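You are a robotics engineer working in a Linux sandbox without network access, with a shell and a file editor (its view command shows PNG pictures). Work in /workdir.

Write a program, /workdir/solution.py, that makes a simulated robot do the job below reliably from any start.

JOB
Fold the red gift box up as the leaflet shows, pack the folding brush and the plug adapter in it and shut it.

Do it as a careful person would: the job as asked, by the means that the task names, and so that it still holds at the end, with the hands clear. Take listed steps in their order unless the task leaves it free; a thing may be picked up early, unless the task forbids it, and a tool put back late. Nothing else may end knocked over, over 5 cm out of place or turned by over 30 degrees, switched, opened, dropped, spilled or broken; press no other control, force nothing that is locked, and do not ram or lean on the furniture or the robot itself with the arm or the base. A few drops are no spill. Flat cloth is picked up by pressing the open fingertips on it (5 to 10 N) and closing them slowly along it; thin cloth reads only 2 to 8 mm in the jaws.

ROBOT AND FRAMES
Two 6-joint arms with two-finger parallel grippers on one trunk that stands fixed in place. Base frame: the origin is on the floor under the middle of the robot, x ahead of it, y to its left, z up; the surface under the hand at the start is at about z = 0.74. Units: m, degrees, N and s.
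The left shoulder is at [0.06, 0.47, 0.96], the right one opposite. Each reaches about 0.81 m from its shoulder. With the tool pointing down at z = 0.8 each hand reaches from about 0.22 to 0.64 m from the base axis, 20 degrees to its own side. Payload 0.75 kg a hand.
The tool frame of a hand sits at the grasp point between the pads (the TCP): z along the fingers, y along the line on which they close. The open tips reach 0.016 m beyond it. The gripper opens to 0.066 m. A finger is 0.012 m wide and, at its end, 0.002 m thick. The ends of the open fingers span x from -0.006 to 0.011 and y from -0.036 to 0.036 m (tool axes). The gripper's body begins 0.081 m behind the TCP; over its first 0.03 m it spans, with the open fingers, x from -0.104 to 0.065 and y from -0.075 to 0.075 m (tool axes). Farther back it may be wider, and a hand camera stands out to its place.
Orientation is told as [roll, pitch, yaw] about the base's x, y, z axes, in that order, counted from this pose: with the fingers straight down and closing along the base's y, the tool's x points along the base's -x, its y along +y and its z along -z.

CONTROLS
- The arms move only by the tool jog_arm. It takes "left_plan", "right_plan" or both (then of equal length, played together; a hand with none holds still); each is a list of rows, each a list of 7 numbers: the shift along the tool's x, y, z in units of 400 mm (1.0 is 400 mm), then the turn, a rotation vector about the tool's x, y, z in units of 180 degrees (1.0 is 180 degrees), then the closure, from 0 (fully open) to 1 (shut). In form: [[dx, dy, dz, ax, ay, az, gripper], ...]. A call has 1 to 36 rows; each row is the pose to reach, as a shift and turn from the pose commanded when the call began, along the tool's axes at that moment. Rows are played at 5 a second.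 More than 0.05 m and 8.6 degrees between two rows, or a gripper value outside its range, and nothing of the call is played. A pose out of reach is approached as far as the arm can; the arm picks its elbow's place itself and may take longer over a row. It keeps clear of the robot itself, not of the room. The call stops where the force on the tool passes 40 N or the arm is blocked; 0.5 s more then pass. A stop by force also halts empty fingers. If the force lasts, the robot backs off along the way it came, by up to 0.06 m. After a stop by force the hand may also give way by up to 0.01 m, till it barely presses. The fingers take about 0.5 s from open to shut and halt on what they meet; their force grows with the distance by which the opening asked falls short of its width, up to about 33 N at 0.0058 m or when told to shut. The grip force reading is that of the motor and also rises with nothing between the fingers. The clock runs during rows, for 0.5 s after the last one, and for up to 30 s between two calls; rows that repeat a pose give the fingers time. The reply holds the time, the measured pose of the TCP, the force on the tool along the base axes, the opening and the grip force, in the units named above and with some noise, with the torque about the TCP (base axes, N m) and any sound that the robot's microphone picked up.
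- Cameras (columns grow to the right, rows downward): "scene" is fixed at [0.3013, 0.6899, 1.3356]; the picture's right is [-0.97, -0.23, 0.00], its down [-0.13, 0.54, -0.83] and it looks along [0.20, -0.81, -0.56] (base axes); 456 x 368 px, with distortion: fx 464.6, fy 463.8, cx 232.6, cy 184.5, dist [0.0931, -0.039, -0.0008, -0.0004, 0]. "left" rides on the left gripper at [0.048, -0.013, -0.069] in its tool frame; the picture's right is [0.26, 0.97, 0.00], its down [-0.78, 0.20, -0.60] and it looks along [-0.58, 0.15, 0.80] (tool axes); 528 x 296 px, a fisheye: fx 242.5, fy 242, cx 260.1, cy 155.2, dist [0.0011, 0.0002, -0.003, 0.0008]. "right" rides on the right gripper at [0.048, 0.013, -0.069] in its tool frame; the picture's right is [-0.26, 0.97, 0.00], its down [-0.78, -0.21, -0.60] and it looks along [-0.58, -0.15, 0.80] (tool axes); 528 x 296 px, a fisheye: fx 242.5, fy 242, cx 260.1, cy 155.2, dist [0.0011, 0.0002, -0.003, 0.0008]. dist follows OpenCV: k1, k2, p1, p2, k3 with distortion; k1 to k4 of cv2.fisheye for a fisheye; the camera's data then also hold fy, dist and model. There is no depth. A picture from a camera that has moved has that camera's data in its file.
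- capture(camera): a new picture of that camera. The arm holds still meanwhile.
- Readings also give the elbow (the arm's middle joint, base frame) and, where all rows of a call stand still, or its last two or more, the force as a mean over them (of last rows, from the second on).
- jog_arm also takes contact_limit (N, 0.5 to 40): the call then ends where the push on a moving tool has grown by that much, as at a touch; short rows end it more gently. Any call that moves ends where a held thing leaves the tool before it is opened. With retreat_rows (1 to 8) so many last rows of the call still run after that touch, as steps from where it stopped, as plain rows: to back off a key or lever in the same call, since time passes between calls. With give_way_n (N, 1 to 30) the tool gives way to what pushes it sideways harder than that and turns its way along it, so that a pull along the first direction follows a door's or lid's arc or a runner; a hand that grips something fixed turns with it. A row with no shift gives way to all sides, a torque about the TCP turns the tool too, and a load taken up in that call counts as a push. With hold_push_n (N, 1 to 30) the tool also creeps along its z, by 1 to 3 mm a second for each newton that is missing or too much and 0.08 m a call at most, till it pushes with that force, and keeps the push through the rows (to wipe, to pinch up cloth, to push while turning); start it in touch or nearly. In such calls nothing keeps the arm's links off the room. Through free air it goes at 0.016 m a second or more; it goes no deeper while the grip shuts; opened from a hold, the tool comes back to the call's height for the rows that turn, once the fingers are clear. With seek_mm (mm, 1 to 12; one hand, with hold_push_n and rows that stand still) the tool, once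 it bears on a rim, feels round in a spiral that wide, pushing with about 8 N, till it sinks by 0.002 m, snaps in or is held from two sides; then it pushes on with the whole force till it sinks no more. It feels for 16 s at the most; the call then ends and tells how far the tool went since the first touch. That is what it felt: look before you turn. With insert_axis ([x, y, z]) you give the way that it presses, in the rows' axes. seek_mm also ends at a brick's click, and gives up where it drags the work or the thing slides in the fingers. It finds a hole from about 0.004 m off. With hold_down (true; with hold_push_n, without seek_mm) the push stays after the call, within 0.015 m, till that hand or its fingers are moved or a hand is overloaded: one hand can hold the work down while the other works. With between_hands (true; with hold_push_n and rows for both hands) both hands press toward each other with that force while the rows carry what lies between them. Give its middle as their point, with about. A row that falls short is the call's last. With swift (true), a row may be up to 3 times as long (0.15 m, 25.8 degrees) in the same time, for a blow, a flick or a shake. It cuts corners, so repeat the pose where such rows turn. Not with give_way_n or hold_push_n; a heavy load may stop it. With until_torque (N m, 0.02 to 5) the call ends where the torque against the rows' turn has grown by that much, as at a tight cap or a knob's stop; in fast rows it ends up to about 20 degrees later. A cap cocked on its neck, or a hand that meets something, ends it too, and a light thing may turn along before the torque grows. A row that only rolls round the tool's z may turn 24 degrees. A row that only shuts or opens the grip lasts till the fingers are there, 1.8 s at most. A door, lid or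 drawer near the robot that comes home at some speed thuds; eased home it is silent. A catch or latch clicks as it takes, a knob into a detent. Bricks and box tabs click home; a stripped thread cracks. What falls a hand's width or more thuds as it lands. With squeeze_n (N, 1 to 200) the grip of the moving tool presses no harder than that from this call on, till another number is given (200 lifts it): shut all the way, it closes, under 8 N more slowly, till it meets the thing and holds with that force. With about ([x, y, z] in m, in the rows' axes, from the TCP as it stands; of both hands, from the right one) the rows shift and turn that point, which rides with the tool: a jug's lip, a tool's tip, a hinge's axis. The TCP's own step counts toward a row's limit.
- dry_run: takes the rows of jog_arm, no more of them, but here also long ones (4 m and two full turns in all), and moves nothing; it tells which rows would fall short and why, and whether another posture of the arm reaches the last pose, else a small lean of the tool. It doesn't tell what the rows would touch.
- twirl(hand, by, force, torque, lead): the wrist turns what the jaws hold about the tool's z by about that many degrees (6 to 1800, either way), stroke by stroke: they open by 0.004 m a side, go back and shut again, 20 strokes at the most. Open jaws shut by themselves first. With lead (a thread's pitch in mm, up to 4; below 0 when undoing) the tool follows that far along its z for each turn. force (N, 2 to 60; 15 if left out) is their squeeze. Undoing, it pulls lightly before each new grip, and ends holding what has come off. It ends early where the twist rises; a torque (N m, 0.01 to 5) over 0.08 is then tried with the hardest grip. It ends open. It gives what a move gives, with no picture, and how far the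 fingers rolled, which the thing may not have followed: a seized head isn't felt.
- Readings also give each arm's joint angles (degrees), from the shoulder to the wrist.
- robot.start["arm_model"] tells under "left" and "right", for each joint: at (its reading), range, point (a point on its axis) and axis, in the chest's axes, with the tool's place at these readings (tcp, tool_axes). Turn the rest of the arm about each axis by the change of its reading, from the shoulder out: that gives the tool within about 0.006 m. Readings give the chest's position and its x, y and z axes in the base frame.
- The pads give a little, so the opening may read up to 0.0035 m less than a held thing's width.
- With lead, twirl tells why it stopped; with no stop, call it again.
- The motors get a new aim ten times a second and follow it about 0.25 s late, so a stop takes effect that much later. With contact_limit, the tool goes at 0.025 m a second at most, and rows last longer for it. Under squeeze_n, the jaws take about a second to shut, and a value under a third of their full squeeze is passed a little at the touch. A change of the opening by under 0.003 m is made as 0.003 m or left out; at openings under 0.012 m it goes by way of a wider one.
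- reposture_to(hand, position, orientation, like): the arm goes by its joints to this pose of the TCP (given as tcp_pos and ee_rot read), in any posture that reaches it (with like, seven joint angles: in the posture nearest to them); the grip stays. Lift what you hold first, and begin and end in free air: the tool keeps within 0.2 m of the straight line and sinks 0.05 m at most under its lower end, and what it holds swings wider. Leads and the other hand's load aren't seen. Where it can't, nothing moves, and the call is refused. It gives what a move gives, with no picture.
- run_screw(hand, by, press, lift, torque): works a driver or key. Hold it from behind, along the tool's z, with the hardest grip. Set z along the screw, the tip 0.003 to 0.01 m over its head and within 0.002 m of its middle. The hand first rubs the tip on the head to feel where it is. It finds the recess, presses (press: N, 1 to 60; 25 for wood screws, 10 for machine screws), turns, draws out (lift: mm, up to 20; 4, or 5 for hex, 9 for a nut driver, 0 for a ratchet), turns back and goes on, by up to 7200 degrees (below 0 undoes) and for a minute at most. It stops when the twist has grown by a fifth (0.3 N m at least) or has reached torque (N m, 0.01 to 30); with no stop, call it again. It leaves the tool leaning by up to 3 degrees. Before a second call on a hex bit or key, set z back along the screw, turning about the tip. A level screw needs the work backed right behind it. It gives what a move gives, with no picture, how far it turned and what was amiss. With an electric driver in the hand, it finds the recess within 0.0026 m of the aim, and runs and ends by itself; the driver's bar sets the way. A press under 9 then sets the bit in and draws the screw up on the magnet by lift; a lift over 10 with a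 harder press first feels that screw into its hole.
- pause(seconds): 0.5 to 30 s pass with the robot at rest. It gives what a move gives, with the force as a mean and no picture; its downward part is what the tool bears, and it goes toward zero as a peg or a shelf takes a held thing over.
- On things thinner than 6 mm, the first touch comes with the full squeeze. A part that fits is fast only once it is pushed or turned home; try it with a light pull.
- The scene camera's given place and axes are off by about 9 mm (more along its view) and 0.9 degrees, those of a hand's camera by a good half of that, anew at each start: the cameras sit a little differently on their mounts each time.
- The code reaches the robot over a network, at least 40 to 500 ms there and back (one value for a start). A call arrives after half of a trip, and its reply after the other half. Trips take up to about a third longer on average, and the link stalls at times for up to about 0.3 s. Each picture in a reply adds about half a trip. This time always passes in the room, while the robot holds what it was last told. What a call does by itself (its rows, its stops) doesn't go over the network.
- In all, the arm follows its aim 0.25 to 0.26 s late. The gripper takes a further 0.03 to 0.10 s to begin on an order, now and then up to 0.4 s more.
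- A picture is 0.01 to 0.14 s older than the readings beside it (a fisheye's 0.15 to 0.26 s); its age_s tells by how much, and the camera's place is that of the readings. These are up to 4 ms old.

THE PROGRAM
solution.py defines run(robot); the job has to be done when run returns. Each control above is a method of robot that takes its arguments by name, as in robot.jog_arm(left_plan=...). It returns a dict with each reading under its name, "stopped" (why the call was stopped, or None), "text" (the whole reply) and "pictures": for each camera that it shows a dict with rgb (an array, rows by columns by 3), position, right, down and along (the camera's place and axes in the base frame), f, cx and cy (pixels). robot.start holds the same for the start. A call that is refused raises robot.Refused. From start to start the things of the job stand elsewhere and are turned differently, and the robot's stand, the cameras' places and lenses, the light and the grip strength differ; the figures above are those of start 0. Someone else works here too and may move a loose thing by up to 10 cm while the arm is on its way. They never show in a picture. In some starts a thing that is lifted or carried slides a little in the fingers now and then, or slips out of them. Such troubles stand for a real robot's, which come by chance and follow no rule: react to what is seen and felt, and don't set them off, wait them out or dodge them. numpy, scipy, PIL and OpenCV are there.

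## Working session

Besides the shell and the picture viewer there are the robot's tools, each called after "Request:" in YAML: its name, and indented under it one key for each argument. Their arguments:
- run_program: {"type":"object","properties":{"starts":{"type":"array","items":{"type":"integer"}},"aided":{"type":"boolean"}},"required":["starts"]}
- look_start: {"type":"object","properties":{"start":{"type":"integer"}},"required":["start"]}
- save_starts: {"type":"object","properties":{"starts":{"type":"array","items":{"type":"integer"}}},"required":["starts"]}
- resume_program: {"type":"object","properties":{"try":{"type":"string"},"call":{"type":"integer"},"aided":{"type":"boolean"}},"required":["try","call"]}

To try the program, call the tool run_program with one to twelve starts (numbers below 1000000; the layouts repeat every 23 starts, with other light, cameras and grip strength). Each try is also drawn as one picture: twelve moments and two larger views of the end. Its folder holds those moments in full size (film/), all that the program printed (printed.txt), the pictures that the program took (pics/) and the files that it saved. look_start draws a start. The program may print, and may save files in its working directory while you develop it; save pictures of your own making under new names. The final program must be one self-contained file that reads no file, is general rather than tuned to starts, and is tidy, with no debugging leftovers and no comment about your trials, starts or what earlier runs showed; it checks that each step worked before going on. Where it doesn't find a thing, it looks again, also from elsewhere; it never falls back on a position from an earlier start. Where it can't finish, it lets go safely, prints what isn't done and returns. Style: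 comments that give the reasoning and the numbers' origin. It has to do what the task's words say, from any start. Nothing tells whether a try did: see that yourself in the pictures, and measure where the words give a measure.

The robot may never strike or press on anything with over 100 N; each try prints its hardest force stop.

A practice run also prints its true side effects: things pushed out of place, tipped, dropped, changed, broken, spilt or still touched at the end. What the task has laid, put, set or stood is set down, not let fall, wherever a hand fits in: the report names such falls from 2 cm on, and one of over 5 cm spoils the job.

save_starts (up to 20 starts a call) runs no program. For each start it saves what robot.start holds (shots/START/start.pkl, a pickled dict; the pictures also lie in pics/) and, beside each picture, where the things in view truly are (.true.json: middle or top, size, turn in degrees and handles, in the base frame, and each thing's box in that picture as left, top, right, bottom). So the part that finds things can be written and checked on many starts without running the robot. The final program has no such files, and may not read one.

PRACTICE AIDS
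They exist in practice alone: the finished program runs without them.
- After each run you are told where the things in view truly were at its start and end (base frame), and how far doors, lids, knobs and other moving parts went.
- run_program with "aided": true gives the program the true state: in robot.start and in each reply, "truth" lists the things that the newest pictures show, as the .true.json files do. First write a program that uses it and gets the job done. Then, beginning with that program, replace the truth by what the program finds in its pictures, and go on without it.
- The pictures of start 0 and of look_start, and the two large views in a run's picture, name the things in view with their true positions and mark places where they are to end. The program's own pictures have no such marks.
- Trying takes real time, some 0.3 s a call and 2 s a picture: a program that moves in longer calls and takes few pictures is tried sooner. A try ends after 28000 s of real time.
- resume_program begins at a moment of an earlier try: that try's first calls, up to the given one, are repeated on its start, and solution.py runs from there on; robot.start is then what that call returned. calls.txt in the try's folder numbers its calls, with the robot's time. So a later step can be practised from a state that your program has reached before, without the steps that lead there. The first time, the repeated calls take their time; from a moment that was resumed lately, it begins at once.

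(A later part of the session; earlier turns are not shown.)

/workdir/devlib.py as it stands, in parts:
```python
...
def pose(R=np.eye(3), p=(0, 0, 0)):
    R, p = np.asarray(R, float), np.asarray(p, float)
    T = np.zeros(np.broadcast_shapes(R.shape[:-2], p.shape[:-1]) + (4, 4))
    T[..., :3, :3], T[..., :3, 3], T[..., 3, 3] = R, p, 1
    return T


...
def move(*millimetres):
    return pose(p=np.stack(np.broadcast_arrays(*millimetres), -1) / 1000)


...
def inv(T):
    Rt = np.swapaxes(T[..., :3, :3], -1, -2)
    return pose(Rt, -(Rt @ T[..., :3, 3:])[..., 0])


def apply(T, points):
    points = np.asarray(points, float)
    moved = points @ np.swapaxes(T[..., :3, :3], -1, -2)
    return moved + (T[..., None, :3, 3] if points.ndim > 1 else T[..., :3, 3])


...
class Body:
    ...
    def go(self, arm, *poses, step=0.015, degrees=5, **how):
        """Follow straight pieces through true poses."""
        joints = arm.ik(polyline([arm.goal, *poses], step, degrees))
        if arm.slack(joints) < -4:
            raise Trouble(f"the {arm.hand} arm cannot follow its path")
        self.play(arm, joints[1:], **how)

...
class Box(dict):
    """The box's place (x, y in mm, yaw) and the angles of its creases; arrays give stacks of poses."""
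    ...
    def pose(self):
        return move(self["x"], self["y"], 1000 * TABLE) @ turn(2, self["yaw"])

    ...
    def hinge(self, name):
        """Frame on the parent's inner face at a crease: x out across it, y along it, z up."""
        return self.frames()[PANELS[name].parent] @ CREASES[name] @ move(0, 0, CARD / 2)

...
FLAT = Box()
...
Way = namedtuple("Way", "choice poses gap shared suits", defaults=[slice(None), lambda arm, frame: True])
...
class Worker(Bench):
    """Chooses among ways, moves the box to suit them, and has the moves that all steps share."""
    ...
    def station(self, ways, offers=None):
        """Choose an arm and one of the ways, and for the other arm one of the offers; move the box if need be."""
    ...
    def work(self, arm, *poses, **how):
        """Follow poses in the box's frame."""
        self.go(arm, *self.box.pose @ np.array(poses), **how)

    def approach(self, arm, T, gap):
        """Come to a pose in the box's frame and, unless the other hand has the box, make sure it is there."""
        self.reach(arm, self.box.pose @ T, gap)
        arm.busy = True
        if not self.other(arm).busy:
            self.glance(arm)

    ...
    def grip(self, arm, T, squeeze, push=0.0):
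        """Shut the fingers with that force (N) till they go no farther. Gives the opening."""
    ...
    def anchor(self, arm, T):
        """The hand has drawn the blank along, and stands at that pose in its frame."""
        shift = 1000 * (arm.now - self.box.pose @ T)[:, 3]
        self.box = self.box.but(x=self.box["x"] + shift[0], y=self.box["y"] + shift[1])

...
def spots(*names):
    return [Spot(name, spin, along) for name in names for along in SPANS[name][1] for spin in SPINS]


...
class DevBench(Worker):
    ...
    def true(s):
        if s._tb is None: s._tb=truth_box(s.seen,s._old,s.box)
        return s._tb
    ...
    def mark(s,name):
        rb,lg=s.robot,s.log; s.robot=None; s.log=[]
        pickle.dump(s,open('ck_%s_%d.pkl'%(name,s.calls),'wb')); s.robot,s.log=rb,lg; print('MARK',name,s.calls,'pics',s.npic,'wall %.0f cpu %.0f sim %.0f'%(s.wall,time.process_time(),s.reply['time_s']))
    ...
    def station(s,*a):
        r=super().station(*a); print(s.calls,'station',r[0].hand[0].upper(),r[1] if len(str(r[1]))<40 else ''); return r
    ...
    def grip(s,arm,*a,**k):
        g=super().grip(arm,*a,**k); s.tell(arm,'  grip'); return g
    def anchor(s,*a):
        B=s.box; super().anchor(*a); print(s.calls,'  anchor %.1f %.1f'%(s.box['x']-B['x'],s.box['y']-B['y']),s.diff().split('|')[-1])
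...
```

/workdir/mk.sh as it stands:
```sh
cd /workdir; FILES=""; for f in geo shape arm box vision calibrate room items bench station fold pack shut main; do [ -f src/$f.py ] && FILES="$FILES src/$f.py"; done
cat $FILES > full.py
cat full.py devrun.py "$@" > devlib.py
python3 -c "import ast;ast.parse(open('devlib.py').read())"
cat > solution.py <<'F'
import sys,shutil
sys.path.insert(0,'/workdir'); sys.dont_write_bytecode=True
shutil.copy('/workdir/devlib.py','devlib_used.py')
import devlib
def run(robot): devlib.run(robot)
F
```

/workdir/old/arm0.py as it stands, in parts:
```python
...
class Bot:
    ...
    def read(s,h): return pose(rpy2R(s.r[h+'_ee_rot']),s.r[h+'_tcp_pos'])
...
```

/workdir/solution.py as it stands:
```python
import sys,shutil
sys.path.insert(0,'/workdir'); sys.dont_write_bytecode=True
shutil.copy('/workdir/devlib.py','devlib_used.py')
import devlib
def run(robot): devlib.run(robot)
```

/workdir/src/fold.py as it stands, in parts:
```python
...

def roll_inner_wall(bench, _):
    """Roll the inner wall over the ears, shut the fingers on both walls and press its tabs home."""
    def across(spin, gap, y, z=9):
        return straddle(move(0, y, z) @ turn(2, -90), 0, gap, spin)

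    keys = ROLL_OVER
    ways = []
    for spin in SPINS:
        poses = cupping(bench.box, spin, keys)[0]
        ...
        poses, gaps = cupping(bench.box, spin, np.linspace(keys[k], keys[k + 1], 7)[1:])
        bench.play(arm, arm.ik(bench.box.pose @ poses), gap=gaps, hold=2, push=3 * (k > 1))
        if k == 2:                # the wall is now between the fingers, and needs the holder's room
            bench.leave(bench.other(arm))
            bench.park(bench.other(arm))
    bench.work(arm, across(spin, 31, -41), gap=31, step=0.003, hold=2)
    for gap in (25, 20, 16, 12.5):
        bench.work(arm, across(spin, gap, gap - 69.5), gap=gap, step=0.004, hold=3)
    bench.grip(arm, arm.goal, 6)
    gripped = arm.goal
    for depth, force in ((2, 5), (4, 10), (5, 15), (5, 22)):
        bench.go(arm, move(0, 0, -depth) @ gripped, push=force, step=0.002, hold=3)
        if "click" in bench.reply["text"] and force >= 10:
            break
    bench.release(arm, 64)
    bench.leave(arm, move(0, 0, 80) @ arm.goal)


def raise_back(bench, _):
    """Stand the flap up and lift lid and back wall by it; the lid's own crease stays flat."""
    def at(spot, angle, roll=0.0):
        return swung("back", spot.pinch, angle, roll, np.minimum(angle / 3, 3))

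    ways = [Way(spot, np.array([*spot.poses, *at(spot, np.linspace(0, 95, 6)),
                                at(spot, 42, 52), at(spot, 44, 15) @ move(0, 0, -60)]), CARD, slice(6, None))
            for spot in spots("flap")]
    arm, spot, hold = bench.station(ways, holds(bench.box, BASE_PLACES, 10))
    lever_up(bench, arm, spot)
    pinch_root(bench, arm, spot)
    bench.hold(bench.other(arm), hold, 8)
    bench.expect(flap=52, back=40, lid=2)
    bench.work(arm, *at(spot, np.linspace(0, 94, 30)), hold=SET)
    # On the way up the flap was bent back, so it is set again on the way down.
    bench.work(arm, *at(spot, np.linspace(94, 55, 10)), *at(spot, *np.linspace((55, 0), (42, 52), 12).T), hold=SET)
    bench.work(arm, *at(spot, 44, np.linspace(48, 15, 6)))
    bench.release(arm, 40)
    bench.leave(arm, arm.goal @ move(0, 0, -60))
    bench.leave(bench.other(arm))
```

Request:
resume_program:
  try: "069_start8"
  call: 108
  aided: true

```text
start 8: the program ran to its end; ended at 424 s after 122 calls; force stops 3, the hardest at 44 N; side effects: none; picture: runs/073_start8/film.png
truly, at the start (base frame, m): red gift box middle [0.355, -0.144, 0.741], turned 2.0 degrees; folding brush middle [0.575, -0.019, 0.75], turned 47.0 degrees; red gift box inside top [0.355, -0.142, 0.743], turned 2.0 degrees; plug adapter middle [0.59, -0.214, 0.751], turned -128.0 degrees; red gift box lid middle [0.348, 0.041, 0.741], turned to -0.0 degrees (shut 90.0, open 0.0); red gift box back wall middle [0.352, -0.049, 0.741], turned to -0.0 degrees (shut 90.0, open 0.0); red gift box lid flap middle [0.344, 0.126, 0.741], turned to -0.0 degrees (shut 90.0, open 0.0); red gift box right lid wing middle [0.456, 0.049, 0.741], turned to 0.0 degrees (shut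 90.0, open 0.0); red gift box left lid wing middle [0.24, 0.04, 0.741], turned to 0.0 degrees (shut 90.0, open 0.0); red gift box right back ear middle [0.472, -0.047, 0.741], turned to 0.0 degrees (shut 90.0, open 0.0); red gift box left back ear middle [0.232, -0.056, 0.741], turned to 0.0 degrees (shut 90.0, open 0.0); short finger middle [0.465, 0.195, 0.76], turned -90.0 degrees; red gift box inner wall middle [0.362, -0.302, 0.741], turned to -0.0 degrees (shut 90.0, open 0.0); red gift box wall top middle [0.361, -0.271, 0.741], turned to -0.0 degrees (shut 90.0, open 0.0); red gift box front wall middle [0.359, -0.239, 0.741], turned to -0.0 degrees (shut 90.0, open 0.0); red gift box right side middle [0.475, -0.139, 0.741], turned to -0.0 degrees (shut 90.0, open 0.0)
truly, at the end (base frame, m): red gift box middle [0.316, -0.116, 0.742], turned -5.0 degrees; folding brush middle [0.575, -0.019, 0.75], turned 47.0 degrees; red gift box inside top [0.316, -0.114, 0.743], turned -5.0 degrees; plug adapter middle [0.59, -0.214, 0.751], turned -128.0 degrees; red gift box left front ear middle [0.188, -0.197, 0.742], turned to 0.6 degrees (shut 90.0, open 0.0); red gift box left lid wing middle [0.225, 0.082, 0.742], turned to 0.4 degrees (shut 90.0, open 0.0); red gift box left side middle [0.196, -0.105, 0.742], turned to 0.1 degrees (shut 90.0, open 0.0); red gift box front wall middle [0.307, -0.211, 0.742], turned to -0.0 degrees (shut 90.0, open 0.0); red gift box wall top middle [0.304, -0.242, 0.742], turned to 0.2 degrees (shut 90.0, open 0.0); red gift box inner wall middle [0.301, -0.273, 0.744], turned to 5.7 degrees (shut 90.0, open 0.0); red gift box lid middle [0.333, 0.069, 0.741], turned to 0.0 degrees (shut 90.0, open 0.0); red gift box lid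 flap middle [0.341, 0.152, 0.75], turned to 21.9 degrees (shut 90.0, open 0.0); red gift box left back ear middle [0.205, -0.012, 0.742], turned to 0.1 degrees (shut 90.0, open 0.0); red gift box back wall middle [0.324, -0.021, 0.742], turned to -0.0 degrees (shut 90.0, open 0.0); red gift box right front ear middle [0.418, -0.218, 0.761], turned to 0.0 degrees (shut 90.0, open 0.0); red gift box right side middle [0.427, -0.126, 0.762], turned to 44.4 degrees (shut 90.0, open 0.0)
truly, parts that move: red gift box lid turns from 90 (shut) to 0 (open) degrees: -0 at the start, -1.1 to 0.3 on the way, 0 at the end; red gift box back wall turns from 90 (shut) to 0 (open) degrees: -0 at the start, -1.2 to 0.2 on the way, -0 at the end; red gift box lid flap turns from 90 (shut) to 0 (open) degrees: -0 at the start, -0 to 21.9 on the way, 21.9 at the end; red gift box right lid wing turns from 90 (shut) to 0 (open) degrees: 0 at the start, 0 to 88.7 on the way, 49.7 at the end; red gift box left lid wing turns from 90 (shut) to 0 (open) degrees: 0 at the start, 0 to 0.4 on the way, 0.4 at the end; red gift box right back ear turns from 90 (shut) to 0 (open) degrees: 0 at the start, 0 to 0.3 on the way, 0.1 at the end; red gift box left back ear turns from 90 (shut) to 0 (open) degrees: 0 at the start, 0 to 0.2 on the way, 0.1 at the end; red gift box inner wall turns from 90 (shut) to 0 (open) degrees: -0 at the start, -0 to 5.7 on the way, 5.7 at the end
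```

```bash
cd /workdir; cat runs/$(ls runs | tail -1)/dev.txt | cut -c1-200
```

```text
108 station R Spot(name='rim', spin=-1, along=0)
112  glance r 0.000 -0.7 0.8 -0.1
113      r off -0,-0,-0 tips -2.3,-127.3,8.1 -2.8,-192.8,-0.2 F 2,0,3 gap 66.0 (355 -144 2.4) 
114      r off -3,10,1 tips -4.2,-122.0,4.0 -3.5,-187.9,1.7 F -5,-3,2 gap 66.0 (354 -126 2.2) 
115      r off -3,10,-1 tips -4.8,-122.8,2.2 -3.9,-188.5,0.4 F -2,-3,20 gap 65.8 (354 -126 2.2) 
115   anchor -3.8 16.2  err -4 -2 -0.3 
116      r off 0,1,-1 tips -4.6,-122.4,2.3 -3.9,-187.1,0.8 F -2,-9,25 gap 64.8 (354 -126 2.2) 
116   grip r off 0,1,-1 tips -4.6,-122.4,2.3 -3.9,-187.1,0.8 F -2,-9,25 gap 64.8 (354 -126 2.2) 
116   anchor 0.3 0.4  err -3 -1 -0.3 
    117 NOTE stopped in row 16 (right hand): the force on the tool passed its limit at 40 N (the readings are from after the stop); the commanded pose is now the measured one
117      r off 0,0,0 tips -4.9,-122.4,3.3 -4.1,-178.5,36.7 F 2,3,6 gap 65.3 (358 -121 1.1) inner=6
TROUBLE the arm was stopped: stopped in row 16 (right hand): the force on the tool passed its limit at 40 N (the readings are from after the stop); the commanded pose is now the measured one
118      r off 2,1,6 tips -2.0,-109.1,49.5 -1.9,-147.4,71.1 F -1,-2,-3 gap 43.9 (358 -121 1.1) inner=6
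125 look 0.002 0.002 (357 -122 0.6) rim=5 | err -1 -1 -0.5 rim+4 inner-6
125 station R 
128  glance r 0.000 -0.2 -0.2 0.2
129      r off 0,-0,1 tips 86.5,-1.7,4.3 152.3,-2.3,3.0 F 2,1,2 gap 65.8 (358 -121 1.1) inner=6
130      r off -0,-0,-1 tips 86.2,-2.1,1.8 151.5,-2.7,0.4 F 5,4,25 gap 65.3 (358 -121 1.1) inner=6
131      r off -4,-1,-1 tips 86.8,-2.5,2.4 148.0,-2.9,0.2 F 11,4,15 gap 61.2 (353 -122 0.9) inner=6
132      r off -4,-1,-1 tips 87.1,-2.4,2.4 148.2,-2.6,0.2 F 11,3,15 gap 61.2 (352 -122 0.8) inner=6
132   grip r off -4,-1,-1 tips 87.1,-2.4,2.4 148.2,-2.6,0.2 F 11,3,15 gap 61.2 (352 -122 0.8) inner=6
132   anchor -4.1 -1.3  err 0 -2 -0.1 rim+4 inner-6
134      r off -7,1,-2 tips 90.8,0.4,3.1 129.3,-1.0,42.9 F -1,-7,34 gap 55.4 (343 -123 0.7) inner=6 RS=49
135      r off -4,1,1 tips 90.9,-0.7,4.1 136.0,-1.5,52.2 F -4,-5,5 gap 66.0 (344 -123 1.1) inner=6 RS=24
136      r off 0,-1,-0 tips 97.1,0.6,47.6 154.2,-0.5,80.8 F -1,0,-3 gap 66.0 (351 -127 2.0) inner=6 RS=24
139  glance r 0.000 -2.5 -3.8 1.1
140      r off 1,-0,1 tips 84.5,-0.6,3.8 150.5,-1.2,2.3 F 2,0,2 gap 66.0 (351 -127 2.1) inner=6 RS=24
141      r off 0,-0,-1 tips 84.4,-0.5,2.0 149.9,-1.1,0.5 F 7,7,27 gap 65.5 (351 -127 2.1) inner=6 RS=24
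142      r off -6,-1,-1 tips 85.2,-0.6,2.4 141.0,-1.1,0.3 F 9,2,16 gap 55.9 (344 -129 2.3) inner=6 RS=24
143      r off -7,-1,-1 tips 85.2,-0.7,2.3 141.1,-1.2,0.2 F 9,2,16 gap 55.9 (344 -129 2.3) inner=6 RS=24
143   grip r off -7,-1,-1 tips 85.2,-0.7,2.3 141.1,-1.2,0.2 F 9,2,16 gap 55.9 (344 -129 2.3) inner=6 RS=24
143   anchor -5.3 -0.8  err 1 0 -0.5 rim+4 inner-6
145      r off -7,1,-3 tips 88.2,2.2,2.9 121.6,1.2,37.4 F -1,-7,33 gap 48.0 (335 -129 2.0) inner=6 RS=76
    146 NOTE stopped in row 2 (right hand): the force on the tool passed its limit at 44 N (the readings are from after the stop); the commanded pose is now the measured one
146      r off 0,0,0 tips 88.2,1.2,4.2 130.5,0.1,49.7 F -1,-1,1 gap 62.2 (336 -129 2.0) inner=6 RS=42
TROUBLE the arm was stopped: stopped in row 2 (right hand): the force on the tool passed its limit at 44 N (the readings are from after the stop); the commanded pose is now the measured one
147      r off 3,4,7 tips 88.1,1.2,9.5 132.7,-0.7,58.0 F -1,-1,-4 gap 66.0 (338 -124 1.8) inner=6 RS=42 UP8,3
148      r off 15,-6,12 tips 88.4,1.6,41.6 131.6,-0.6,90.5 F 10,4,-5 gap 65.3 (322 -132 0.0) inner=6 RS=42 UP34,4
153 look 0.001 0.001 (325 -133 -0.8) rim=4 RS=42 | err -0 -1 -0.4 rim+4 inner-6
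156  glance r 0.000 -0.8 0.4 0.1
160   grip r off 0,4,13 tips 104.2,-1.8,27.6 116.2,-2.0,27.7 F -0,0,9 gap 12.0 (307 -127 0.2) inner=6 RS=64
163  shifted (355 -110 -10.0) rim=4 RS=39 | err 14 -4 -3.2 RS-7 rim+4 inner-6
163 station L 
166  glance l 0.000 0.0 0.0 0.0
TROUBLE the box is not where it was
167      l off 1,1,-1 tips -118.4,208.4,65.6 -52.4,205.0,66.7 F -1,1,-3 gap 66.0 (341 -106 -6.8) inner~6 RS=46
174 look 0.002 0.002 (340 -107 -7.3) rim=5 RS=44 | err -0 -1 -0.5 rim+5 inner-6
174 station L 
177  glance l 0.000 -1.4 -0.8 -0.2
178      l off 0,0,0 tips 145.8,198.7,1.8 79.8,199.2,3.2 F -0,-0,2 gap 66.0 (341 -106 -6.8) inner~6 RS=46
179      l off -0,0,-2 tips 145.3,198.8,-0.0 79.3,199.5,1.4 F 7,-5,28 gap 66.0 (341 -106 -6.9) inner~6 RS=46
180      l off -5,0,-2 tips 137.1,198.6,-0.1 79.4,199.4,1.8 F 12,-4,15 gap 57.8 (336 -105 -6.8) inner~6 RS=45
181      l off -5,0,-2 tips 136.9,198.6,-0.1 79.2,199.4,1.8 F 12,-4,15 gap 57.8 (336 -105 -6.8) inner~6 RS=45
181   grip l off -5,0,-2 tips 136.9,198.6,-0.1 79.2,199.4,1.8 F 12,-4,15 gap 57.8 (336 -105 -6.8) inner~6 RS=45
181   anchor -5.1 0.9  err -2 -2 -0.6 
183      l off -7,-0,-3 tips 118.4,198.1,39.1 83.5,197.2,2.7 F -3,7,34 gap 50.4 (328 -104 -6.4) inner~6 RS=45 RW=53
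184      l off -4,-2,0 tips 128.0,197.2,51.9 83.1,196.9,3.5 F -5,4,5 gap 66.0 (328 -104 -6.7) inner~6 RS=45 RW=27
185      l off 1,1,-2 tips 151.9,198.5,79.4 94.8,198.0,46.4 F -5,4,0 gap 66.0 (329 -100 -8.0) inner~6 RS=45 RW=27
188  glance l 0.003 -2.1 4.4 0.2
189      l off 0,-1,0 tips 141.6,201.1,1.8 78.7,200.4,3.2 F 1,-1,2 gap 62.9 (329 -100 -8.0) inner~6 RS=45 RW=27
190      l off 0,-0,-2 tips 141.5,201.8,0.1 78.6,201.1,1.5 F 4,-4,28 gap 62.9 (329 -100 -8.0) inner~6 RS=45 RW=27
191      l off -6,0,-2 tips 129.5,201.4,0.1 78.6,200.9,1.8 F 9,-2,16 gap 50.9 (324 -99 -8.1) inner~6 RS=45 RW=28
192      l off -6,0,-2 tips 129.5,201.5,-0.0 78.7,200.9,1.8 F 2,3,16 gap 50.9 (324 -99 -8.0) inner~6 RS=45 RW=28
192   grip l off -6,0,-2 tips 129.5,201.5,-0.0 78.7,200.9,1.8 F 2,3,16 gap 50.9 (324 -99 -8.0) inner~6 RS=45 RW=28
192   anchor -5.2 0.9  err 3 -3 0.9 
194      l off -8,-0,-7 tips 111.0,198.9,26.1 88.4,198.8,2.9 F -1,7,30 gap 32.4 (317 -99 -6.4) inner~6 RS=45 RW=89
195      l off -3,-0,-0 tips 133.0,198.9,51.2 88.3,199.0,2.9 F -4,3,5 gap 65.8 (317 -99 -6.5) inner~6 RS=45 RW=49
196      l off 0,1,-0 tips 158.9,199.5,80.8 101.9,199.3,47.5 F -1,0,-4 gap 66.0 (315 -97 -7.3) inner~6 RS=45 RW=49
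200  glance l 0.002 -7.0 -1.2 1.7
201      l off 0,-0,1 tips 132.5,200.0,4.0 81.6,198.4,4.1 F 1,-2,2 gap 50.9 (315 -97 -7.3) inner~6 RS=45 RW=49
202      l off 0,0,-1 tips 132.0,200.8,1.6 81.1,199.1,1.6 F 5,-3,18 gap 50.9 (315 -97 -7.3) inner~6 RS=45 RW=49
203      l off -1,1,-1 tips 116.8,200.5,1.8 80.7,199.3,1.8 F 5,-3,9 gap 36.2 (315 -96 -7.3) inner~6 RS=45 RW=52
204      l off -1,1,-1 tips 107.8,200.3,1.8 80.9,199.4,1.8 F 5,-4,9 gap 26.9 (315 -96 -7.3) inner~6 RS=45 RW=64
205      l off -0,1,-1 tips 100.1,200.0,2.0 80.9,199.4,2.0 F 4,-3,9 gap 19.2 (315 -96 -7.3) inner~6 RS=45 RW=74
206      l off 0,1,-1 tips 91.1,199.6,1.9 81.5,199.3,1.9 F 4,-3,7 gap 9.6 (315 -96 -7.2) inner~6 RS=45 RW=85
207      l off -2,1,-1 tips 89.9,199.4,2.4 87.7,199.3,2.4 F 1,-0,0 gap 2.2 (316 -99 -5.5) inner~6 RS=45 RW=89
207   grip l off -2,1,-1 tips 89.9,199.4,2.4 87.7,199.3,2.4 F 1,-0,0 gap 2.2 (316 -99 -5.5) inner~6 RS=45 RW=89
207   anchor -1.5 0.9  err 2 -3 0.0 RW-41
208      l off 1,0,-0 tips 136.7,198.6,4.9 86.8,199.0,5.0 F -6,4,1 gap 49.9 (314 -100 -4.7) inner~6 RS=45 RW=50
209      l off 0,1,-0 tips 136.5,199.6,74.9 86.6,200.1,74.8 F -1,-0,-4 gap 49.9 (314 -100 -4.7) inner~6 RS=45 RW=50
215 look 0.003 0.003 (314 -100 -5.2) rim=5 RS=46 RW=53 | err -0 -1 -0.6 rim+4 inner-6
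215 station L Spot(name='flap', spin=1, along=0)
218  glance l 0.000 0.4 -0.3 -0.0
219      l off -0,1,0 tips 2.9,304.1,1.8 2.4,238.2,3.1 F -2,1,3 gap 66.0 (314 -100 -4.7) inner~6 RS~45 RW=50
220      l off -0,1,-1 tips 3.1,304.0,0.2 2.7,238.1,1.6 F -2,2,24 gap 66.0 (314 -100 -4.7) inner~6 RS~45 RW=50
221      l off -0,0,-1 tips 3.0,294.7,0.4 2.7,238.1,1.8 F -3,11,24 gap 56.6 (314 -100 -4.7) inner~6 RS~45 RW=50
222      l off -0,0,-1 tips 3.0,294.8,0.4 2.7,238.2,1.8 F -4,11,24 gap 56.6 (314 -101 -4.7) inner~6 RS~45 RW=50
222   grip l off -0,0,-1 tips 3.0,294.8,0.4 2.7,238.2,1.8 F -4,11,24 gap 56.6 (314 -101 -4.7) inner~6 RS~45 RW=50
222   anchor -0.2 -0.2  err 0 -0 -0.5 
    223 NOTE stopped in row 21 (left hand): the force on the tool passed its limit at 40 N (the readings are from after the stop); the commanded pose is now the measured one
223      l off 0,0,0 tips 2.4,275.7,35.4 2.1,241.3,3.6 F 4,-6,-0 gap 46.8 (314 -110 -5.1) inner~6 flap=22 RS~45 RW=50
TROUBLE the arm was stopped: stopped in row 21 (left hand): the force on the tool passed its limit at 40 N (the readings are from after the stop); the commanded pose is now the measured one
224      l off 2,0,5 tips 1.1,287.0,45.3 1.1,241.0,3.4 F -2,2,2 gap 62.2 (316 -115 -5.2) inner~6 flap=22 RS~45 RW=50
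225      l off 3,-2,10 tips 1.2,258.0,79.7 2.1,211.1,38.4 F -5,9,1 gap 62.4 (316 -116 -5.1) inner~6 flap=22 RS~45 RW=50
230 look 0.002 0.002 (315 -117 -5.9) rim=4 flap=22 RS=45 RW=53 | err -0 -1 -0.6 rim+4 inner-6
```

```bash
cd /workdir; cat > exp.py <<'E'
def state(b,arm,name):
    H=inv(b.true.pose@FLAT.hinge(name))
    P=apply(H@arm.now,np.array([[3,k*arm.gap/2,16] for k in(1,-1)])/1000)*1000; P=P[np.argsort(P[:,0])]
    return '[%.1f,%.1f g%.1f r%.1f i%.1f]'%(P[0,0],P[0,2],arm.gap,b.true['rim'],b.true['inner'])
def trial(b,arm,spot,press,sq,pl,end=-9,up=0):
    at=spot.at; b.box=Box(b.true); low=-1.2; pull=-pl*(b.box.pose @ FLAT.hinge('rim'))[:3, 0]; L=[]
    b.work(arm,at(-7,66,3,15),at(-7, 66, 3, 5), step=0.008, hold=1,gap=66)
    b.work(arm, at(-7, 66, -3, 5), at(low, 66, end,up), push=pull - 2 * Z, step=0.002, degrees=1.5); L.append(state(b,arm,'rim'))
    b.go(arm, arm.goal, push=pull - press * Z, hold=1); L.append(state(b,arm,'rim'))
    b.anchor(arm, at(low, 66, -2.5))
    b.go(arm,b.box.pose@at(low,65.5,-2.5),gap=0,push=pull-press*Z,hold=6,squeeze_n=sq); gap=arm.gap; L.append(state(b,arm,'rim'))
    b.anchor(arm,at(low,gap,-2.5))
    for r in (3,7,11):
        b.work(arm,at(r,gap,-2.5),push=pull-press*Z,degrees=2.5); L.append(state(b,arm,'rim'))
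    b.work(arm,at(r,66,-2.5),push=8,gap=66,hold=3); b.work(arm,at(0,66,0,15))
    print('press',press,'sq',sq,'pull',pl,end,up,' '.join(L))
def body(b,resumed):
    DevBench.anchor=Worker.anchor
    arm,c,_=b.station([Way(spot, spot.poses, 66) for spot in spots('rim')])
    b.approach(arm,c.at(-7,66,3,30),66)
    for k in [(24,6,4.5),(12,6,4.5),(18,6,3,-9,-2),(18,6,0,-9,-2),(18,6,3,-7,-3),(18,10,0,-9,-2)]:
        try: trial(b,arm,c,*k)
        except Trouble as e: print(e)
E
sh mk.sh exp.py
```

```text
(no output)
```

Request:
resume_program:
  try: "069_start8"
  call: 108
  aided: true

```text
start 8: the program ran to its end; ended at 295 s after 58 calls; force stops 0; side effects: none; picture: runs/074_start8/film.png
truly, at the start (base frame, m): red gift box middle [0.355, -0.144, 0.741], turned 2.0 degrees; folding brush middle [0.575, -0.019, 0.75], turned 47.0 degrees; red gift box inside top [0.355, -0.142, 0.743], turned 2.0 degrees; plug adapter middle [0.59, -0.214, 0.751], turned -128.0 degrees; red gift box lid middle [0.348, 0.041, 0.741], turned to -0.0 degrees (shut 90.0, open 0.0); red gift box back wall middle [0.352, -0.049, 0.741], turned to -0.0 degrees (shut 90.0, open 0.0); red gift box lid flap middle [0.344, 0.126, 0.741], turned to -0.0 degrees (shut 90.0, open 0.0); red gift box right lid wing middle [0.456, 0.049, 0.741], turned to 0.0 degrees (shut 90.0, open 0.0); red gift box left lid wing middle [0.24, 0.04, 0.741], turned to 0.0 degrees (shut 90.0, open 0.0); red gift box right back ear middle [0.472, -0.047, 0.741], turned to 0.0 degrees (shut 90.0, open 0.0); red gift box left back ear middle [0.232, -0.056, 0.741], turned to 0.0 degrees (shut 90.0, open 0.0); short finger middle [0.465, 0.195, 0.76], turned -90.0 degrees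; red gift box inner wall middle [0.362, -0.302, 0.741], turned to -0.0 degrees (shut 90.0, open 0.0); red gift box wall top middle [0.361, -0.271, 0.741], turned to -0.0 degrees (shut 90.0, open 0.0); red gift box front wall middle [0.359, -0.239, 0.741], turned to -0.0 degrees (shut 90.0, open 0.0); red gift box right side middle [0.475, -0.139, 0.741], turned to -0.0 degrees (shut 90.0, open 0.0)
truly, at the end (base frame, m): red gift box middle [0.358, -0.062, 0.742], turned 0.0 degrees; folding brush middle [0.575, -0.019, 0.75], turned 47.0 degrees; red gift box inside top [0.358, -0.061, 0.743], turned 0.0 degrees; plug adapter middle [0.59, -0.214, 0.751], turned -128.0 degrees; red gift box inner wall middle [0.359, -0.221, 0.742], turned to 0.2 degrees (shut 90.0, open 0.0); red gift box wall top middle [0.359, -0.189, 0.742], turned to 1.3 degrees (shut 90.0, open 0.0); red gift box front wall middle [0.359, -0.158, 0.742], turned to -0.1 degrees (shut 90.0, open 0.0); red gift box right front ear middle [0.479, -0.154, 0.742], turned to 0.0 degrees (shut 90.0, open 0.0); diffuser bowl middle [0.565, 0.37, 0.796], turned -90.0 degrees; long finger middle [0.465, 0.245, 0.766], turned -90.0 degrees; short finger middle [0.515, 0.245, 0.76], turned -90.0 degrees; red gift box right side middle [0.478, -0.062, 0.742], turned to 0.0 degrees (shut 90.0, open 0.0); short finger middle [0.465, 0.195, 0.76], turned -90.0 degrees; short finger middle [0.565, 0.245, 0.76], turned -90.0 degrees; long finger middle [0.515, 0.195, 0.766], turned -90.0 degrees; long finger middle [0.565, 0.195, 0.766], turned -90.0 degrees
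truly, parts that move: red gift box lid turns from 90 (shut) to 0 (open) degrees: -0 at the start, -0 to -0 on the way, -0 at the end; red gift box back wall turns from 90 (shut) to 0 (open) degrees: -0 at the start, -0 to -0 on the way, -0 at the end; red gift box lid flap turns from 90 (shut) to 0 (open) degrees: -0 at the start, -0 to -0 on the way, -0 at the end; red gift box right lid wing turns from 90 (shut) to 0 (open) degrees: 0 at the start, 0 to 0 on the way, 0 at the end; red gift box left lid wing turns from 90 (shut) to 0 (open) degrees: 0 at the start, 0 to 0 on the way, 0 at the end; red gift box right back ear turns from 90 (shut) to 0 (open) degrees: 0 at the start, 0 to 0 on the way, 0 at the end; red gift box left back ear turns from 90 (shut) to 0 (open) degrees: 0 at the start, 0 to 0 on the way, 0 at the end; red gift box inner wall turns from 90 (shut) to 0 (open) degrees: -0 at the start, -0.1 to 7.4 on the way, 0.2 at the end
```

```bash
cd /workdir; cat runs/$(ls runs | tail -1)/dev.txt | cut -c1-300; sed -n '/^def ratchet_rim/,/^def curl/p' explib.py
```

```text
108 station R Spot(name='rim', spin=-1, along=0)
112  glance r 0.000 -0.7 0.8 -0.1
press 24 sq 6 pull 4.5 -9 0 [-1.0,0.9 g66.0 r-0.0 i-0.0] [-0.6,-0.8 g65.8 r0.6 i-0.0] [-1.2,-0.7 g65.0 r1.2 i-0.0] [-1.1,-0.6 g65.0 r3.3 i2.3] [-1.2,-0.6 g64.8 r5.1 i4.6] [-1.3,-0.5 g64.6 r7.3 i7.2]
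press 12 sq 6 pull 4.5 -9 0 [-1.4,0.4 g66.0 r-0.0 i0.0] [-1.2,-0.4 g65.8 r0.1 i0.0] [-1.3,-0.4 g65.3 r0.6 i-0.1] [-1.4,-0.4 g65.0 r2.6 i2.3] [-1.4,-0.4 g64.8 r4.6 i4.4] [-1.2,-0.3 g64.8 r6.8 i6.6]
press 18 sq 6 pull 3 -9 -2 [-1.4,-0.4 g66.0 r0.2 i0.0] [-1.8,-0.7 g66.0 r0.6 i0.0] [-1.4,-0.6 g65.5 r1.2 i0.0] [-1.6,-0.8 g65.5 r3.2 i2.5] [-1.7,-0.4 g65.3 r5.1 i4.8] [-1.5,-0.3 g65.0 r7.3 i7.0]
press 18 sq 6 pull 0 -9 -2 [0.1,-0.3 g65.8 r0.8 i0.2] [-0.1,-0.7 g65.5 r0.8 i0.2] [0.3,-0.4 g64.3 r0.7 i0.1] [0.4,-0.7 g64.1 r3.1 i2.5] [0.1,-0.6 g63.8 r5.2 i4.7] [0.2,-0.5 g63.6 r7.3 i6.8]
press 18 sq 6 pull 3 -7 -3 [-1.4,-0.3 g66.0 r0.6 i0.4] [-1.6,-0.7 g66.0 r0.8 i0.4] [-1.7,-0.7 g65.5 r1.4 i0.4] [-1.8,-0.6 g65.5 r3.7 i3.0] [-1.9,-0.5 g65.3 r5.4 i5.1] [-1.7,-0.4 g65.0 r7.7 i7.4]
press 18 sq 10 pull 0 -9 -2 [-0.6,-0.2 g65.0 r1.1 i0.4] [-0.7,-0.6 g65.0 r1.1 i0.4] [2.8,-0.3 g61.7 r0.7 i0.3] [2.8,-0.5 g61.4 r3.0 i2.4] [2.7,-0.7 g61.2 r4.8 i4.6] [2.7,-0.4 g61.2 r6.9 i6.7]
def ratchet_rim(b,a,top=50):
    name='rim'; L=63.5; along=0
    k=best(a,lambda **k:straddle(hinge(b.true,name),np.linspace(-3,top,8),at=(-4,along,0),**k),spin=(1,-1))
    H=hinge(b.true,name)
    def P(roll,gap,out=0,up=0): return straddle(H,roll,gap,at=(out,along,up),**k)
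    reach(b,a,P(-7,66,3,30),66)
    b.go(a,P(-7,66,3,5),step=.008,hold=1); b.tell(a,'down')
    b.go(a,P(-7,66,-10,5),push=-4*H[:3,0],step=.003,hold=1); b.tell(a,'slid')
    d=apply(inv(H),a.now[:3,3])-apply(inv(H),P(-7,66,-2.5,5)[:3,3]); H=H@pose(p=[d[0],0,0]); print(d*1000)
    b.go(a,P(-7,66,-2.5,5),hold=1); b.tell(a,'eased')
    b.go(a,P(-2.6,66,-2.5,0),push=3,step=.003,degrees=1.5); b.go(a,a.goal,push=14,hold=1); b.tell(a,'press')
    for stroke in range(4):
        r=-2.6 if stroke==0 else 0
        shut(b,a,P(r,(L,L-10,20,10)[stroke],(-1,0,0,0)[stroke]),14 if stroke==0 else 10,8 if stroke==0 else 10); b.tell(a,'grip'); g=a.gap
        if g<10: return k
        b.go(a,*[P(t,g,-1) for t in np.linspace(0,top,10)],push=10,hold=25); b.tell(a,'rolled')
        b.go(a,P(top,66,-1),push=8,gap=66,hold=3)
        b.go(a,*[P(t,66,-3) for t in np.linspace(top,0,10)],push=8); b.tell(a,'back')
def curl(b,a,name,along,goal=158,D=58,r=32,push=10):
```

```bash
cd /workdir; cut -c1-170 runs/067_start8/dev.txt | head -40; echo; cut -c1-170 runs/068_start8/dev.txt | head -40; echo; grep -h "inner=" runs/040_start8/printed.txt runs/037_start8/printed.txt | cut -c1-200 | head -50
```

```text
431  glance r 0.000 -0.3 0.1 0.2
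432      r off [0.9 0.9 1.4] F [1. 0. 1.] gap 24.2 (359 -148 0.8) front=46 rim=4 inner=36 RS=85
433      r off [0.1 0.5 0.2] F [ 6.  4. -2.] gap 1.9 (358 -147 0.4) front=46 rim=4 inner=36
433   grip r off [0.1 0.5 0.2] F [ 6.  4. -2.] gap 1.9 (358 -147 0.4) front=46 rim=4 inner=36
434      r off [ 0.6 -0.1  0.1] F [-6. -6.  1.] gap 2.4 (356 -131 0.5) front=46 rim=4 inner=36
435      r off [ 0.4  1.3 -0.4] F [-6. -4.  1.] gap 24.2 (356 -131 0.5) front=46 rim=4 inner=36 RS=85
436      r off [ 0.5  0.3 -0.5] F [ 0. -0. -3.] gap 24.2 (356 -131 0.5) front=46 rim=4 inner=36 RS=85
436  shifted (355 -130 0.0) front=39 rim=4 inner=37 RS=84 | err -1 1 -0.5 front-7
436 station R -1
443  glance l 0.005 -2.0 -1.7 -0.2
444      l off [ 0.   0.  -0.5] F [-5.  8.  2.] gap 9.6 (356 -131 0.5) front=46 rim=4 inner=36 RS=85
445      l off [-0.1  0.3 -2. ] F [-3.  5.  9.] gap 9.6 (356 -131 0.5) front=46 rim=4 inner=36 RS=85
448      r off [ 0.5 -0.4  0.5] F [2. 0. 2.] gap 64.3 (356 -131 0.5) front=46 rim=4 inner=36 RS=85
449      r off [ 1.  -1.3 -0.1] F [-4. -3.  2.] gap 58.3 (356 -130 0.5) front=79 rim=6 inner=46 RS=85
450      r off [1.3 0.5 1.2] F [-4. -3.  4.] gap 61.2 (356 -131 0.5) front=84 rim=11 inner=64 RS=85
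451      r off [ 1.4 -0.9  0.4] F [-4. -3.  4.] gap 58.6 (356 -131 0.5) rim=14 inner=86 RS=85
452      l off [ 0.7 -1.4  0.3] F [ 5. -8. -3.] gap 9.6 (356 -130 0.5) rim=14 inner=86 RS=85
456      r off [ 1.1 -1.5 -0.4] F [-3. -4.  4.] gap 52.8 (356 -130 0.5) RS=85
457      r off [ 0.5 -0.  -0.3] F [-3. -4.  4.] gap 47.3 (356 -132 0.6) RS=85
    458 NOTE stopped in row 8 (right hand): the held thing left the tool; the commanded pose is now the measured one
458      r off [0. 0. 0.] F [1. 2. 2.] gap 42.7 (354 -135 0.1) back=-2 RBE=86 UP2,2
Traceback (most recent call last):
  File "/workdir/devlib.py", line 2176, in run
    try: body(b,robot.start['time_s']>0.5)
         ~~~~^^^^^^^^^^^^^^^^^^^^^^^^^^^^^
  File "/workdir/devlib.py", line 2181, in body
    roll_inner_wall(b,None); b.look()
    ~~~~~~~~~~~~~~~^^^^^^^^
  File "/workdir/devlib.py", line 1669, in roll_inner_wall
    bench.play(arm, arm.ik(bench.box.pose @ poses), gap=gaps, hold=2, push=3 * (k > 1))
    ~~~~~~~~~~^^^^^^^^^^^^^^^^^^^^^^^^^^^^^^^^^^^^^^^^^^^^^^^^^^^^^^^^^^^^^^^^^^^^^^^^^
  File "/workdir/devlib.py", line 372, in play
    self.together([(arm, joints, gap, push)], hold, **options)
    ~~~~~~~~~~~~~^^^^^^^^^^^^^^^^^^^^^^^^^^^^^^^^^^^^^^^^^^^^^
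  File "/workdir/devlib.py", line 2140, in together
    try: super().together(tracks,hold,**o)
         ~~~~~~~~~~~~~~~~^^^^^^^^^^^^^^^^^
  File "/workdir/devlib.py", line 400, in together
    raise Trouble(f"the arm was stopped: {reply['stopped']}")
devlib.Trouble: the arm was stopped: stopped in row 8 (right hand): the held thing left the tool; the commanded pose is now the measured one

431  glance r 0.000 -0.4 -0.6 0.2
432      r off [0.7 0.7 1.5] F [2. 2. 1.] gap 24.2 (359 -148 0.8) front=46 rim=4 inner=36 RS=85
433      r off [ 0.2  0.5 -0.3] F [ 6.  5. -2.] gap 1.9 (358 -147 0.5) front=46 rim=4 inner=36
433   grip r off [ 0.2  0.5 -0.3] F [ 6.  5. -2.] gap 1.9 (358 -147 0.5) front=46 rim=4 inner=36
434      r off [ 0.3 -0.6  0.3] F [-6. -6.  1.] gap 2.4 (355 -131 0.6) front=46 rim=4 inner=36
435      r off [ 0.   1.1 -0.1] F [-7. -5.  1.] gap 24.2 (355 -131 0.6) front=46 rim=4 inner=36 RS=85
436      r off [ 0.5  0.4 -0.6] F [-0. -1. -4.] gap 24.2 (355 -131 0.6) front=46 rim=4 inner=36 RS=85
436  shifted (355 -130 0.0) front=39 rim=4 inner=37 RS=84 | err -0 1 -0.6 front-7
436 station R -1
440  glance l 0.000 -0.1 -2.3 0.0
441      l off [-1.1  0.3 -0.4] F [-5.  8.  2.] gap 9.6 (355 -131 0.6) front=46 rim=4 inner=36 RS=85
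442      l off [-0.9 -0.6 -1.7] F [-3.  3.  8.] gap 9.6 (355 -131 0.6) front=46 rim=4 inner=36 RS=85
446      r off [ 0.2 -1.3  1.1] F [ 1. -0.  3.] gap 64.3 (355 -131 0.6) front=46 rim=4 inner=36 RS=85
447      r off [ 1.  -2.6  0.1] F [-4. -4.  2.] gap 60.0 (355 -131 0.6) front=80 rim=6 inner=46 RS=85
448      r off [ 1.1 -0.1  1. ] F [-5. -3.  4.] gap 60.2 (355 -131 0.6) front=84 rim=10 inner=62 RS=85
449      r off [ 0.8 -1.  -0.1] F [-3. -3.  4.] gap 54.7 (355 -131 0.6) front=84 rim=14 inner=85 RS=85
450      l off [ 0.7 -0.9  0.4] F [ 5. -7. -3.] gap 9.6 (355 -130 0.6) front=84 rim=14 inner=85 RS=85
454      r off [ 1.  -0.5 -0.4] F [-4. -4.  3.] gap 45.8 (355 -130 0.7) front=85 rim=14 inner=105 RS=85
455      r off [1.1 0.4 0.3] F [-3. -3.  4.] gap 40.3 (355 -132 0.7) rim=13 inner=118
456      r off [0.2 1.8 0. ] F [1. 2. 5.] gap 33.4 (355 -133 0.5) rim=12 inner=129
    457 NOTE stopped in row 8 (right hand): the held thing left the tool; the commanded pose is now the measured one
458      r off [0.7 1.2 1.2] F [2. 3. 2.] gap 26.2 (355 -134 0.7) rim=28 inner=126
459      r off [ 6.   3.8 10.2] F [-4. -6.  8.] gap 29.3 (360 -130 0.9) rim=24 inner=128
    460 NOTE stopped in row 4 (right hand): the held thing left the tool; the commanded pose is now the measured one
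461      r off [7.2 5.6 9.8] F [ 2. -0.  2.] gap 24.2 (361 -126 0.9) rim=32 inner=126 RBE=86
462      r off [5.2 5.  9.7] F [3. 4. 0.] gap 21.1 (359 -127 0.6) rim=37 inner=125 RBE=86
    463 NOTE stopped in row 4 (right hand): the held thing left the tool; the commanded pose is now the measured one
464      r off [5.3 4.9 9.4] F [ 3.  4. -3.] gap 16.3 (359 -126 0.5) rim=48 inner=121 RBE=86
    465 NOTE stopped in row 4 (right hand): the held thing left the tool; the commanded pose is now the measured one
466      r off [5.6 3.8 9.3] F [ 3.  4. -0.] gap 13.2 (360 -128 0.5) rim=53 inner=121 RBE=86
467      r off [5.  3.5 9.2] F [3. 3. 0.] gap 8.9 (360 -127 0.4) rim=58 inner=121 RBE=86
468      r off [5.  3.4 9.3] F [1. 2. 0.] gap 8.9 (359 -127 0.3) rim=59 inner=120 RBE=86
468   grip r off [5.  3.4 9.3] F [1. 2. 0.] gap 8.9 (359 -127 0.3) rim=59 inner=120 RBE=86
469      r off [4.7 3.  8.9] F [-2. -1. 11.] gap 8.9 (359 -127 0.4) rim=60 inner=119 RBE=86
470      r off [3.8 2.7 5.9] F [ 0.  1. 10.] gap 8.9 (359 -127 0.3) rim=60 inner=119 RBE=86
471      r off [3.2 2.5 3.5] F [ 2.  3. 11.] gap 8.9 (359 -127 0.4) rim=61 inner=119 RBE=86
472      r off [ 0.4 -0.5 -1.7] F [ 3.  4. 11.] gap 9.1 (357 -131 0.6) rim=60 inner=119 RBE=86
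473      r off [ 0.3 -4.3 -0.5] F [-1. -1. -1.] gap 64.6 (357 -135 0.2) front=57 rim=34 inner=75 RS=85 RBE=86
474      r off [ 5.6 -0.7  6.3] F [ 1. -1. -4.] gap 64.6 (360 -125 0.9) front=52 rim=34 inner=75 RS=85 RBE=86
480 look 0.005 0.005 (358 -126 0.2) front=74 rim=82 inner=148 RS=84 | err -2 -1 -0.6 rim+48 inner+73 front+22

274 gap r tip [  4.3 -58.2  10.9] off [0. 0. 0.] 0.0 F [ 2.8  4.6 -1.8] gap 23.5 (0.3349 -0.0577 -0.6) front=89 rim=85 inner=80
275 gap r tip [  4.6 -60.8  17.7] off [0. 0. 0.] 0.0 F [ 2.7  4.  -3.2] gap 20.4 (0.3364 -0.0534 -0.6) front=89 rim=75 inner=96
276 gap r tip [  4.8 -64.1  14.9] off [3.5 2.4 5.9] 1.1 F [0.4 1.3 2.2] gap 15.8 (0.3367 -0.0536 -0.6) front=90 rim=70 inner=108
277 gap r tip [  5.6 -63.4  17. ] off [4.2 5.  8. ] 1.4 F [ 3.6  5.2 -3.1] gap 12.7 (0.3367 -0.0535 -0.7) front=90 rim=70 inner=108
279 squeezed r tip [  5.2 -65.   17.9] off [3.3 3.5 8.9] 1.3 F [2.7 3.4 0.1] gap 8.6 (0.3362 -0.0534 -0.7) front=90 rim=70 inner=110
280 down r tip [  5.4 -64.9  16.7] off [3.3 3.2 9.7] 1.3 F [-1.  -1.2 10.4] gap 8.6 (0.3360 -0.0538 -0.7) front=90 rim=71 inner=109
281 down r tip [  5.2 -64.7  15.4] off [ 3.1  3.4 10.4] 1.3 F [-1.5 -1.5 17.2] gap 8.6 (0.3360 -0.0537 -0.7) front=90 rim=81 inner=100
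282 down r tip [  5.2 -64.7  11.6] off [3.2 3.3 7.6] 1.1 F [-1.5 -1.3 18.9] gap 8.9 (0.3360 -0.0539 -0.7) front=90 rim=81 inner=100
283 down r tip [  5.2 -64.7   8.1] off [3.1 3.3 4.1] 1.1 F [ 2.   3.8 18.4] gap 8.9 (0.3360 -0.0539 -0.7) front=90 rim=81 inner=100
284 eased r tip [  5.  -71.6   6.5] off [ 2.7 -2.4  2.5] 0.4 F [-1.9 -3.5  0.5] gap 63.8 (0.3358 -0.0529 -0.7) front=90 rim=81 inner=98
285 off r tip [  7.8 -68.3  91.9] off [5.5 0.7 7.8] 1.2 F [-0.1 -1.  -3.8] gap 63.8 (0.3358 -0.0529 -0.7) front=90 rim=81 inner=98
(0.3348 -0.0589 -0.6) front=49 rim=30 inner=7
262 (80, 40, 7, 28, 20) r tip [  4.1 -76.4  85.5] off [ 1.  -2.2 -0.1] 0.5 F [-3.4 -4.8  1.4] gap 59.5 (0.3348 -0.0589 -0.7) front=79 rim=39 inner=11
263 (82, 66, 10, 28, 10) r tip [  4.6 -56.1  66.4] off [1.4 0.4 1.9] 0.2 F [-3.9 -3.8  3.8] gap 62.9 (0.3348 -0.0589 -0.7) front=84 rim=57 inner=17
264 (84, 83, 15, 25, 4) r tip [  4.5 -48.7  47.3] off [ 1.4 -0.1  0.1] 0.2 F [-3.2 -3.6  3.6] gap 60.0 (0.3348 -0.0589 -0.7) front=86 rim=77 inner=20
268 (86, 90, 25, 14, 3) r tip [  4.3 -47.3  37.3] off [ 1.1 -0.8 -0.3] 0.4 F [-3.4 -4.9  3.6] gap 54.2 (0.3348 -0.0594 -0.7) front=89 rim=92 inner=21 earFR=91 earFL=91
269 (88, 95, 35, 0, 3) r tip [  4.7 -45.5  31.4] off [1.5 0.5 1.1] 0.4 F [-2.9 -4.7  4.9] gap 48.2 (0.3347 -0.0606 -0.7) front=90 rim=98 inner=27 earFR=92 earFL=92
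270 (88, 95, 50, 0, 4) r tip [  4.3 -48.6  21.3] off [1.1 1.9 1.4] 0.6 F [0.9 2.7 5.2] gap 42.0 (0.3348 -0.0601 -0.7) front=90 rim=98 inner=40 earFR=91 earFL=91
271 (88, 95, 64, 0, 4) r tip [  3.6 -54.2  14. ] off [0.3 1.4 1.4] 0.3 F [0.4 2.  5.4] gap 30.5 (0.3344 -0.0599 -0.6) front=90 rim=98 inner=57
272 down r tip [  3.8 -54.3   5.7] off [ 0.4 -1.2 -0.3] 0.4 F [0.9 1.  5.1] gap 30.7 (0.3344 -0.0624 -0.6) front=90 rim=98 inner=60
273 gap r tip [  3.9 -56.1   5.5] off [ 0.5 -1.  -0.5] 0.2 F [2.3 3.6 4.2] gap 26.9 (0.3344 -0.0609 -0.6) front=89 rim=95 inner=66
274 gap r tip [  3.9 -58.6   5.8] off [ 0.3 -0.1 -0.2] 0.3 F [ 3.6  5.5 -3.4] gap 22.1 (0.3342 -0.0600 -0.5) front=89 rim=83 inner=83
```

```bash
cd /workdir; ls runs/066_start8/*.pkl; cp runs/066_start8/ck_s4_428.pkl resume.pkl; python3 - <<'E'
s=open('src/fold.py').read()
a=s.index('def roll_inner_wall'); b=s.index('def raise_back')
f=s[a:b]
f=f[:f.index('    bench.grip(arm, arm.goal, 6)')]+'''    bench.mark('rolled'); bench.verbose=True; G=arm.goal
    for sq in (12,20,33):
        bench.go(arm,move(0,0,8)@G,gap=13,hold=3)
        bench.grip(arm, arm.goal, sq)
        gripped = arm.goal
        for depth, force in ((2, 10), (4, 18), (6, 25)):
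            bench.go(arm, move(0, 0, -depth) @ gripped, push=force, step=0.002, hold=3)
            if "click" in bench.reply["text"]: return
'''
open('exp.py','w').write(f+'''
def body(b,resumed):
    b.box=Box(b.true) if b.seen and 0 else b.box
    roll_inner_wall(b,None)
''')
E
sh mk.sh exp.py
```

```text
runs/066_start8/ck_s0_109.pkl
runs/066_start8/ck_s1_251.pkl
runs/066_start8/ck_s2_291.pkl
runs/066_start8/ck_s3_387.pkl
runs/066_start8/ck_s4_428.pkl
runs/066_start8/ck_s5_467.pkl
runs/066_start8/log.pkl
```

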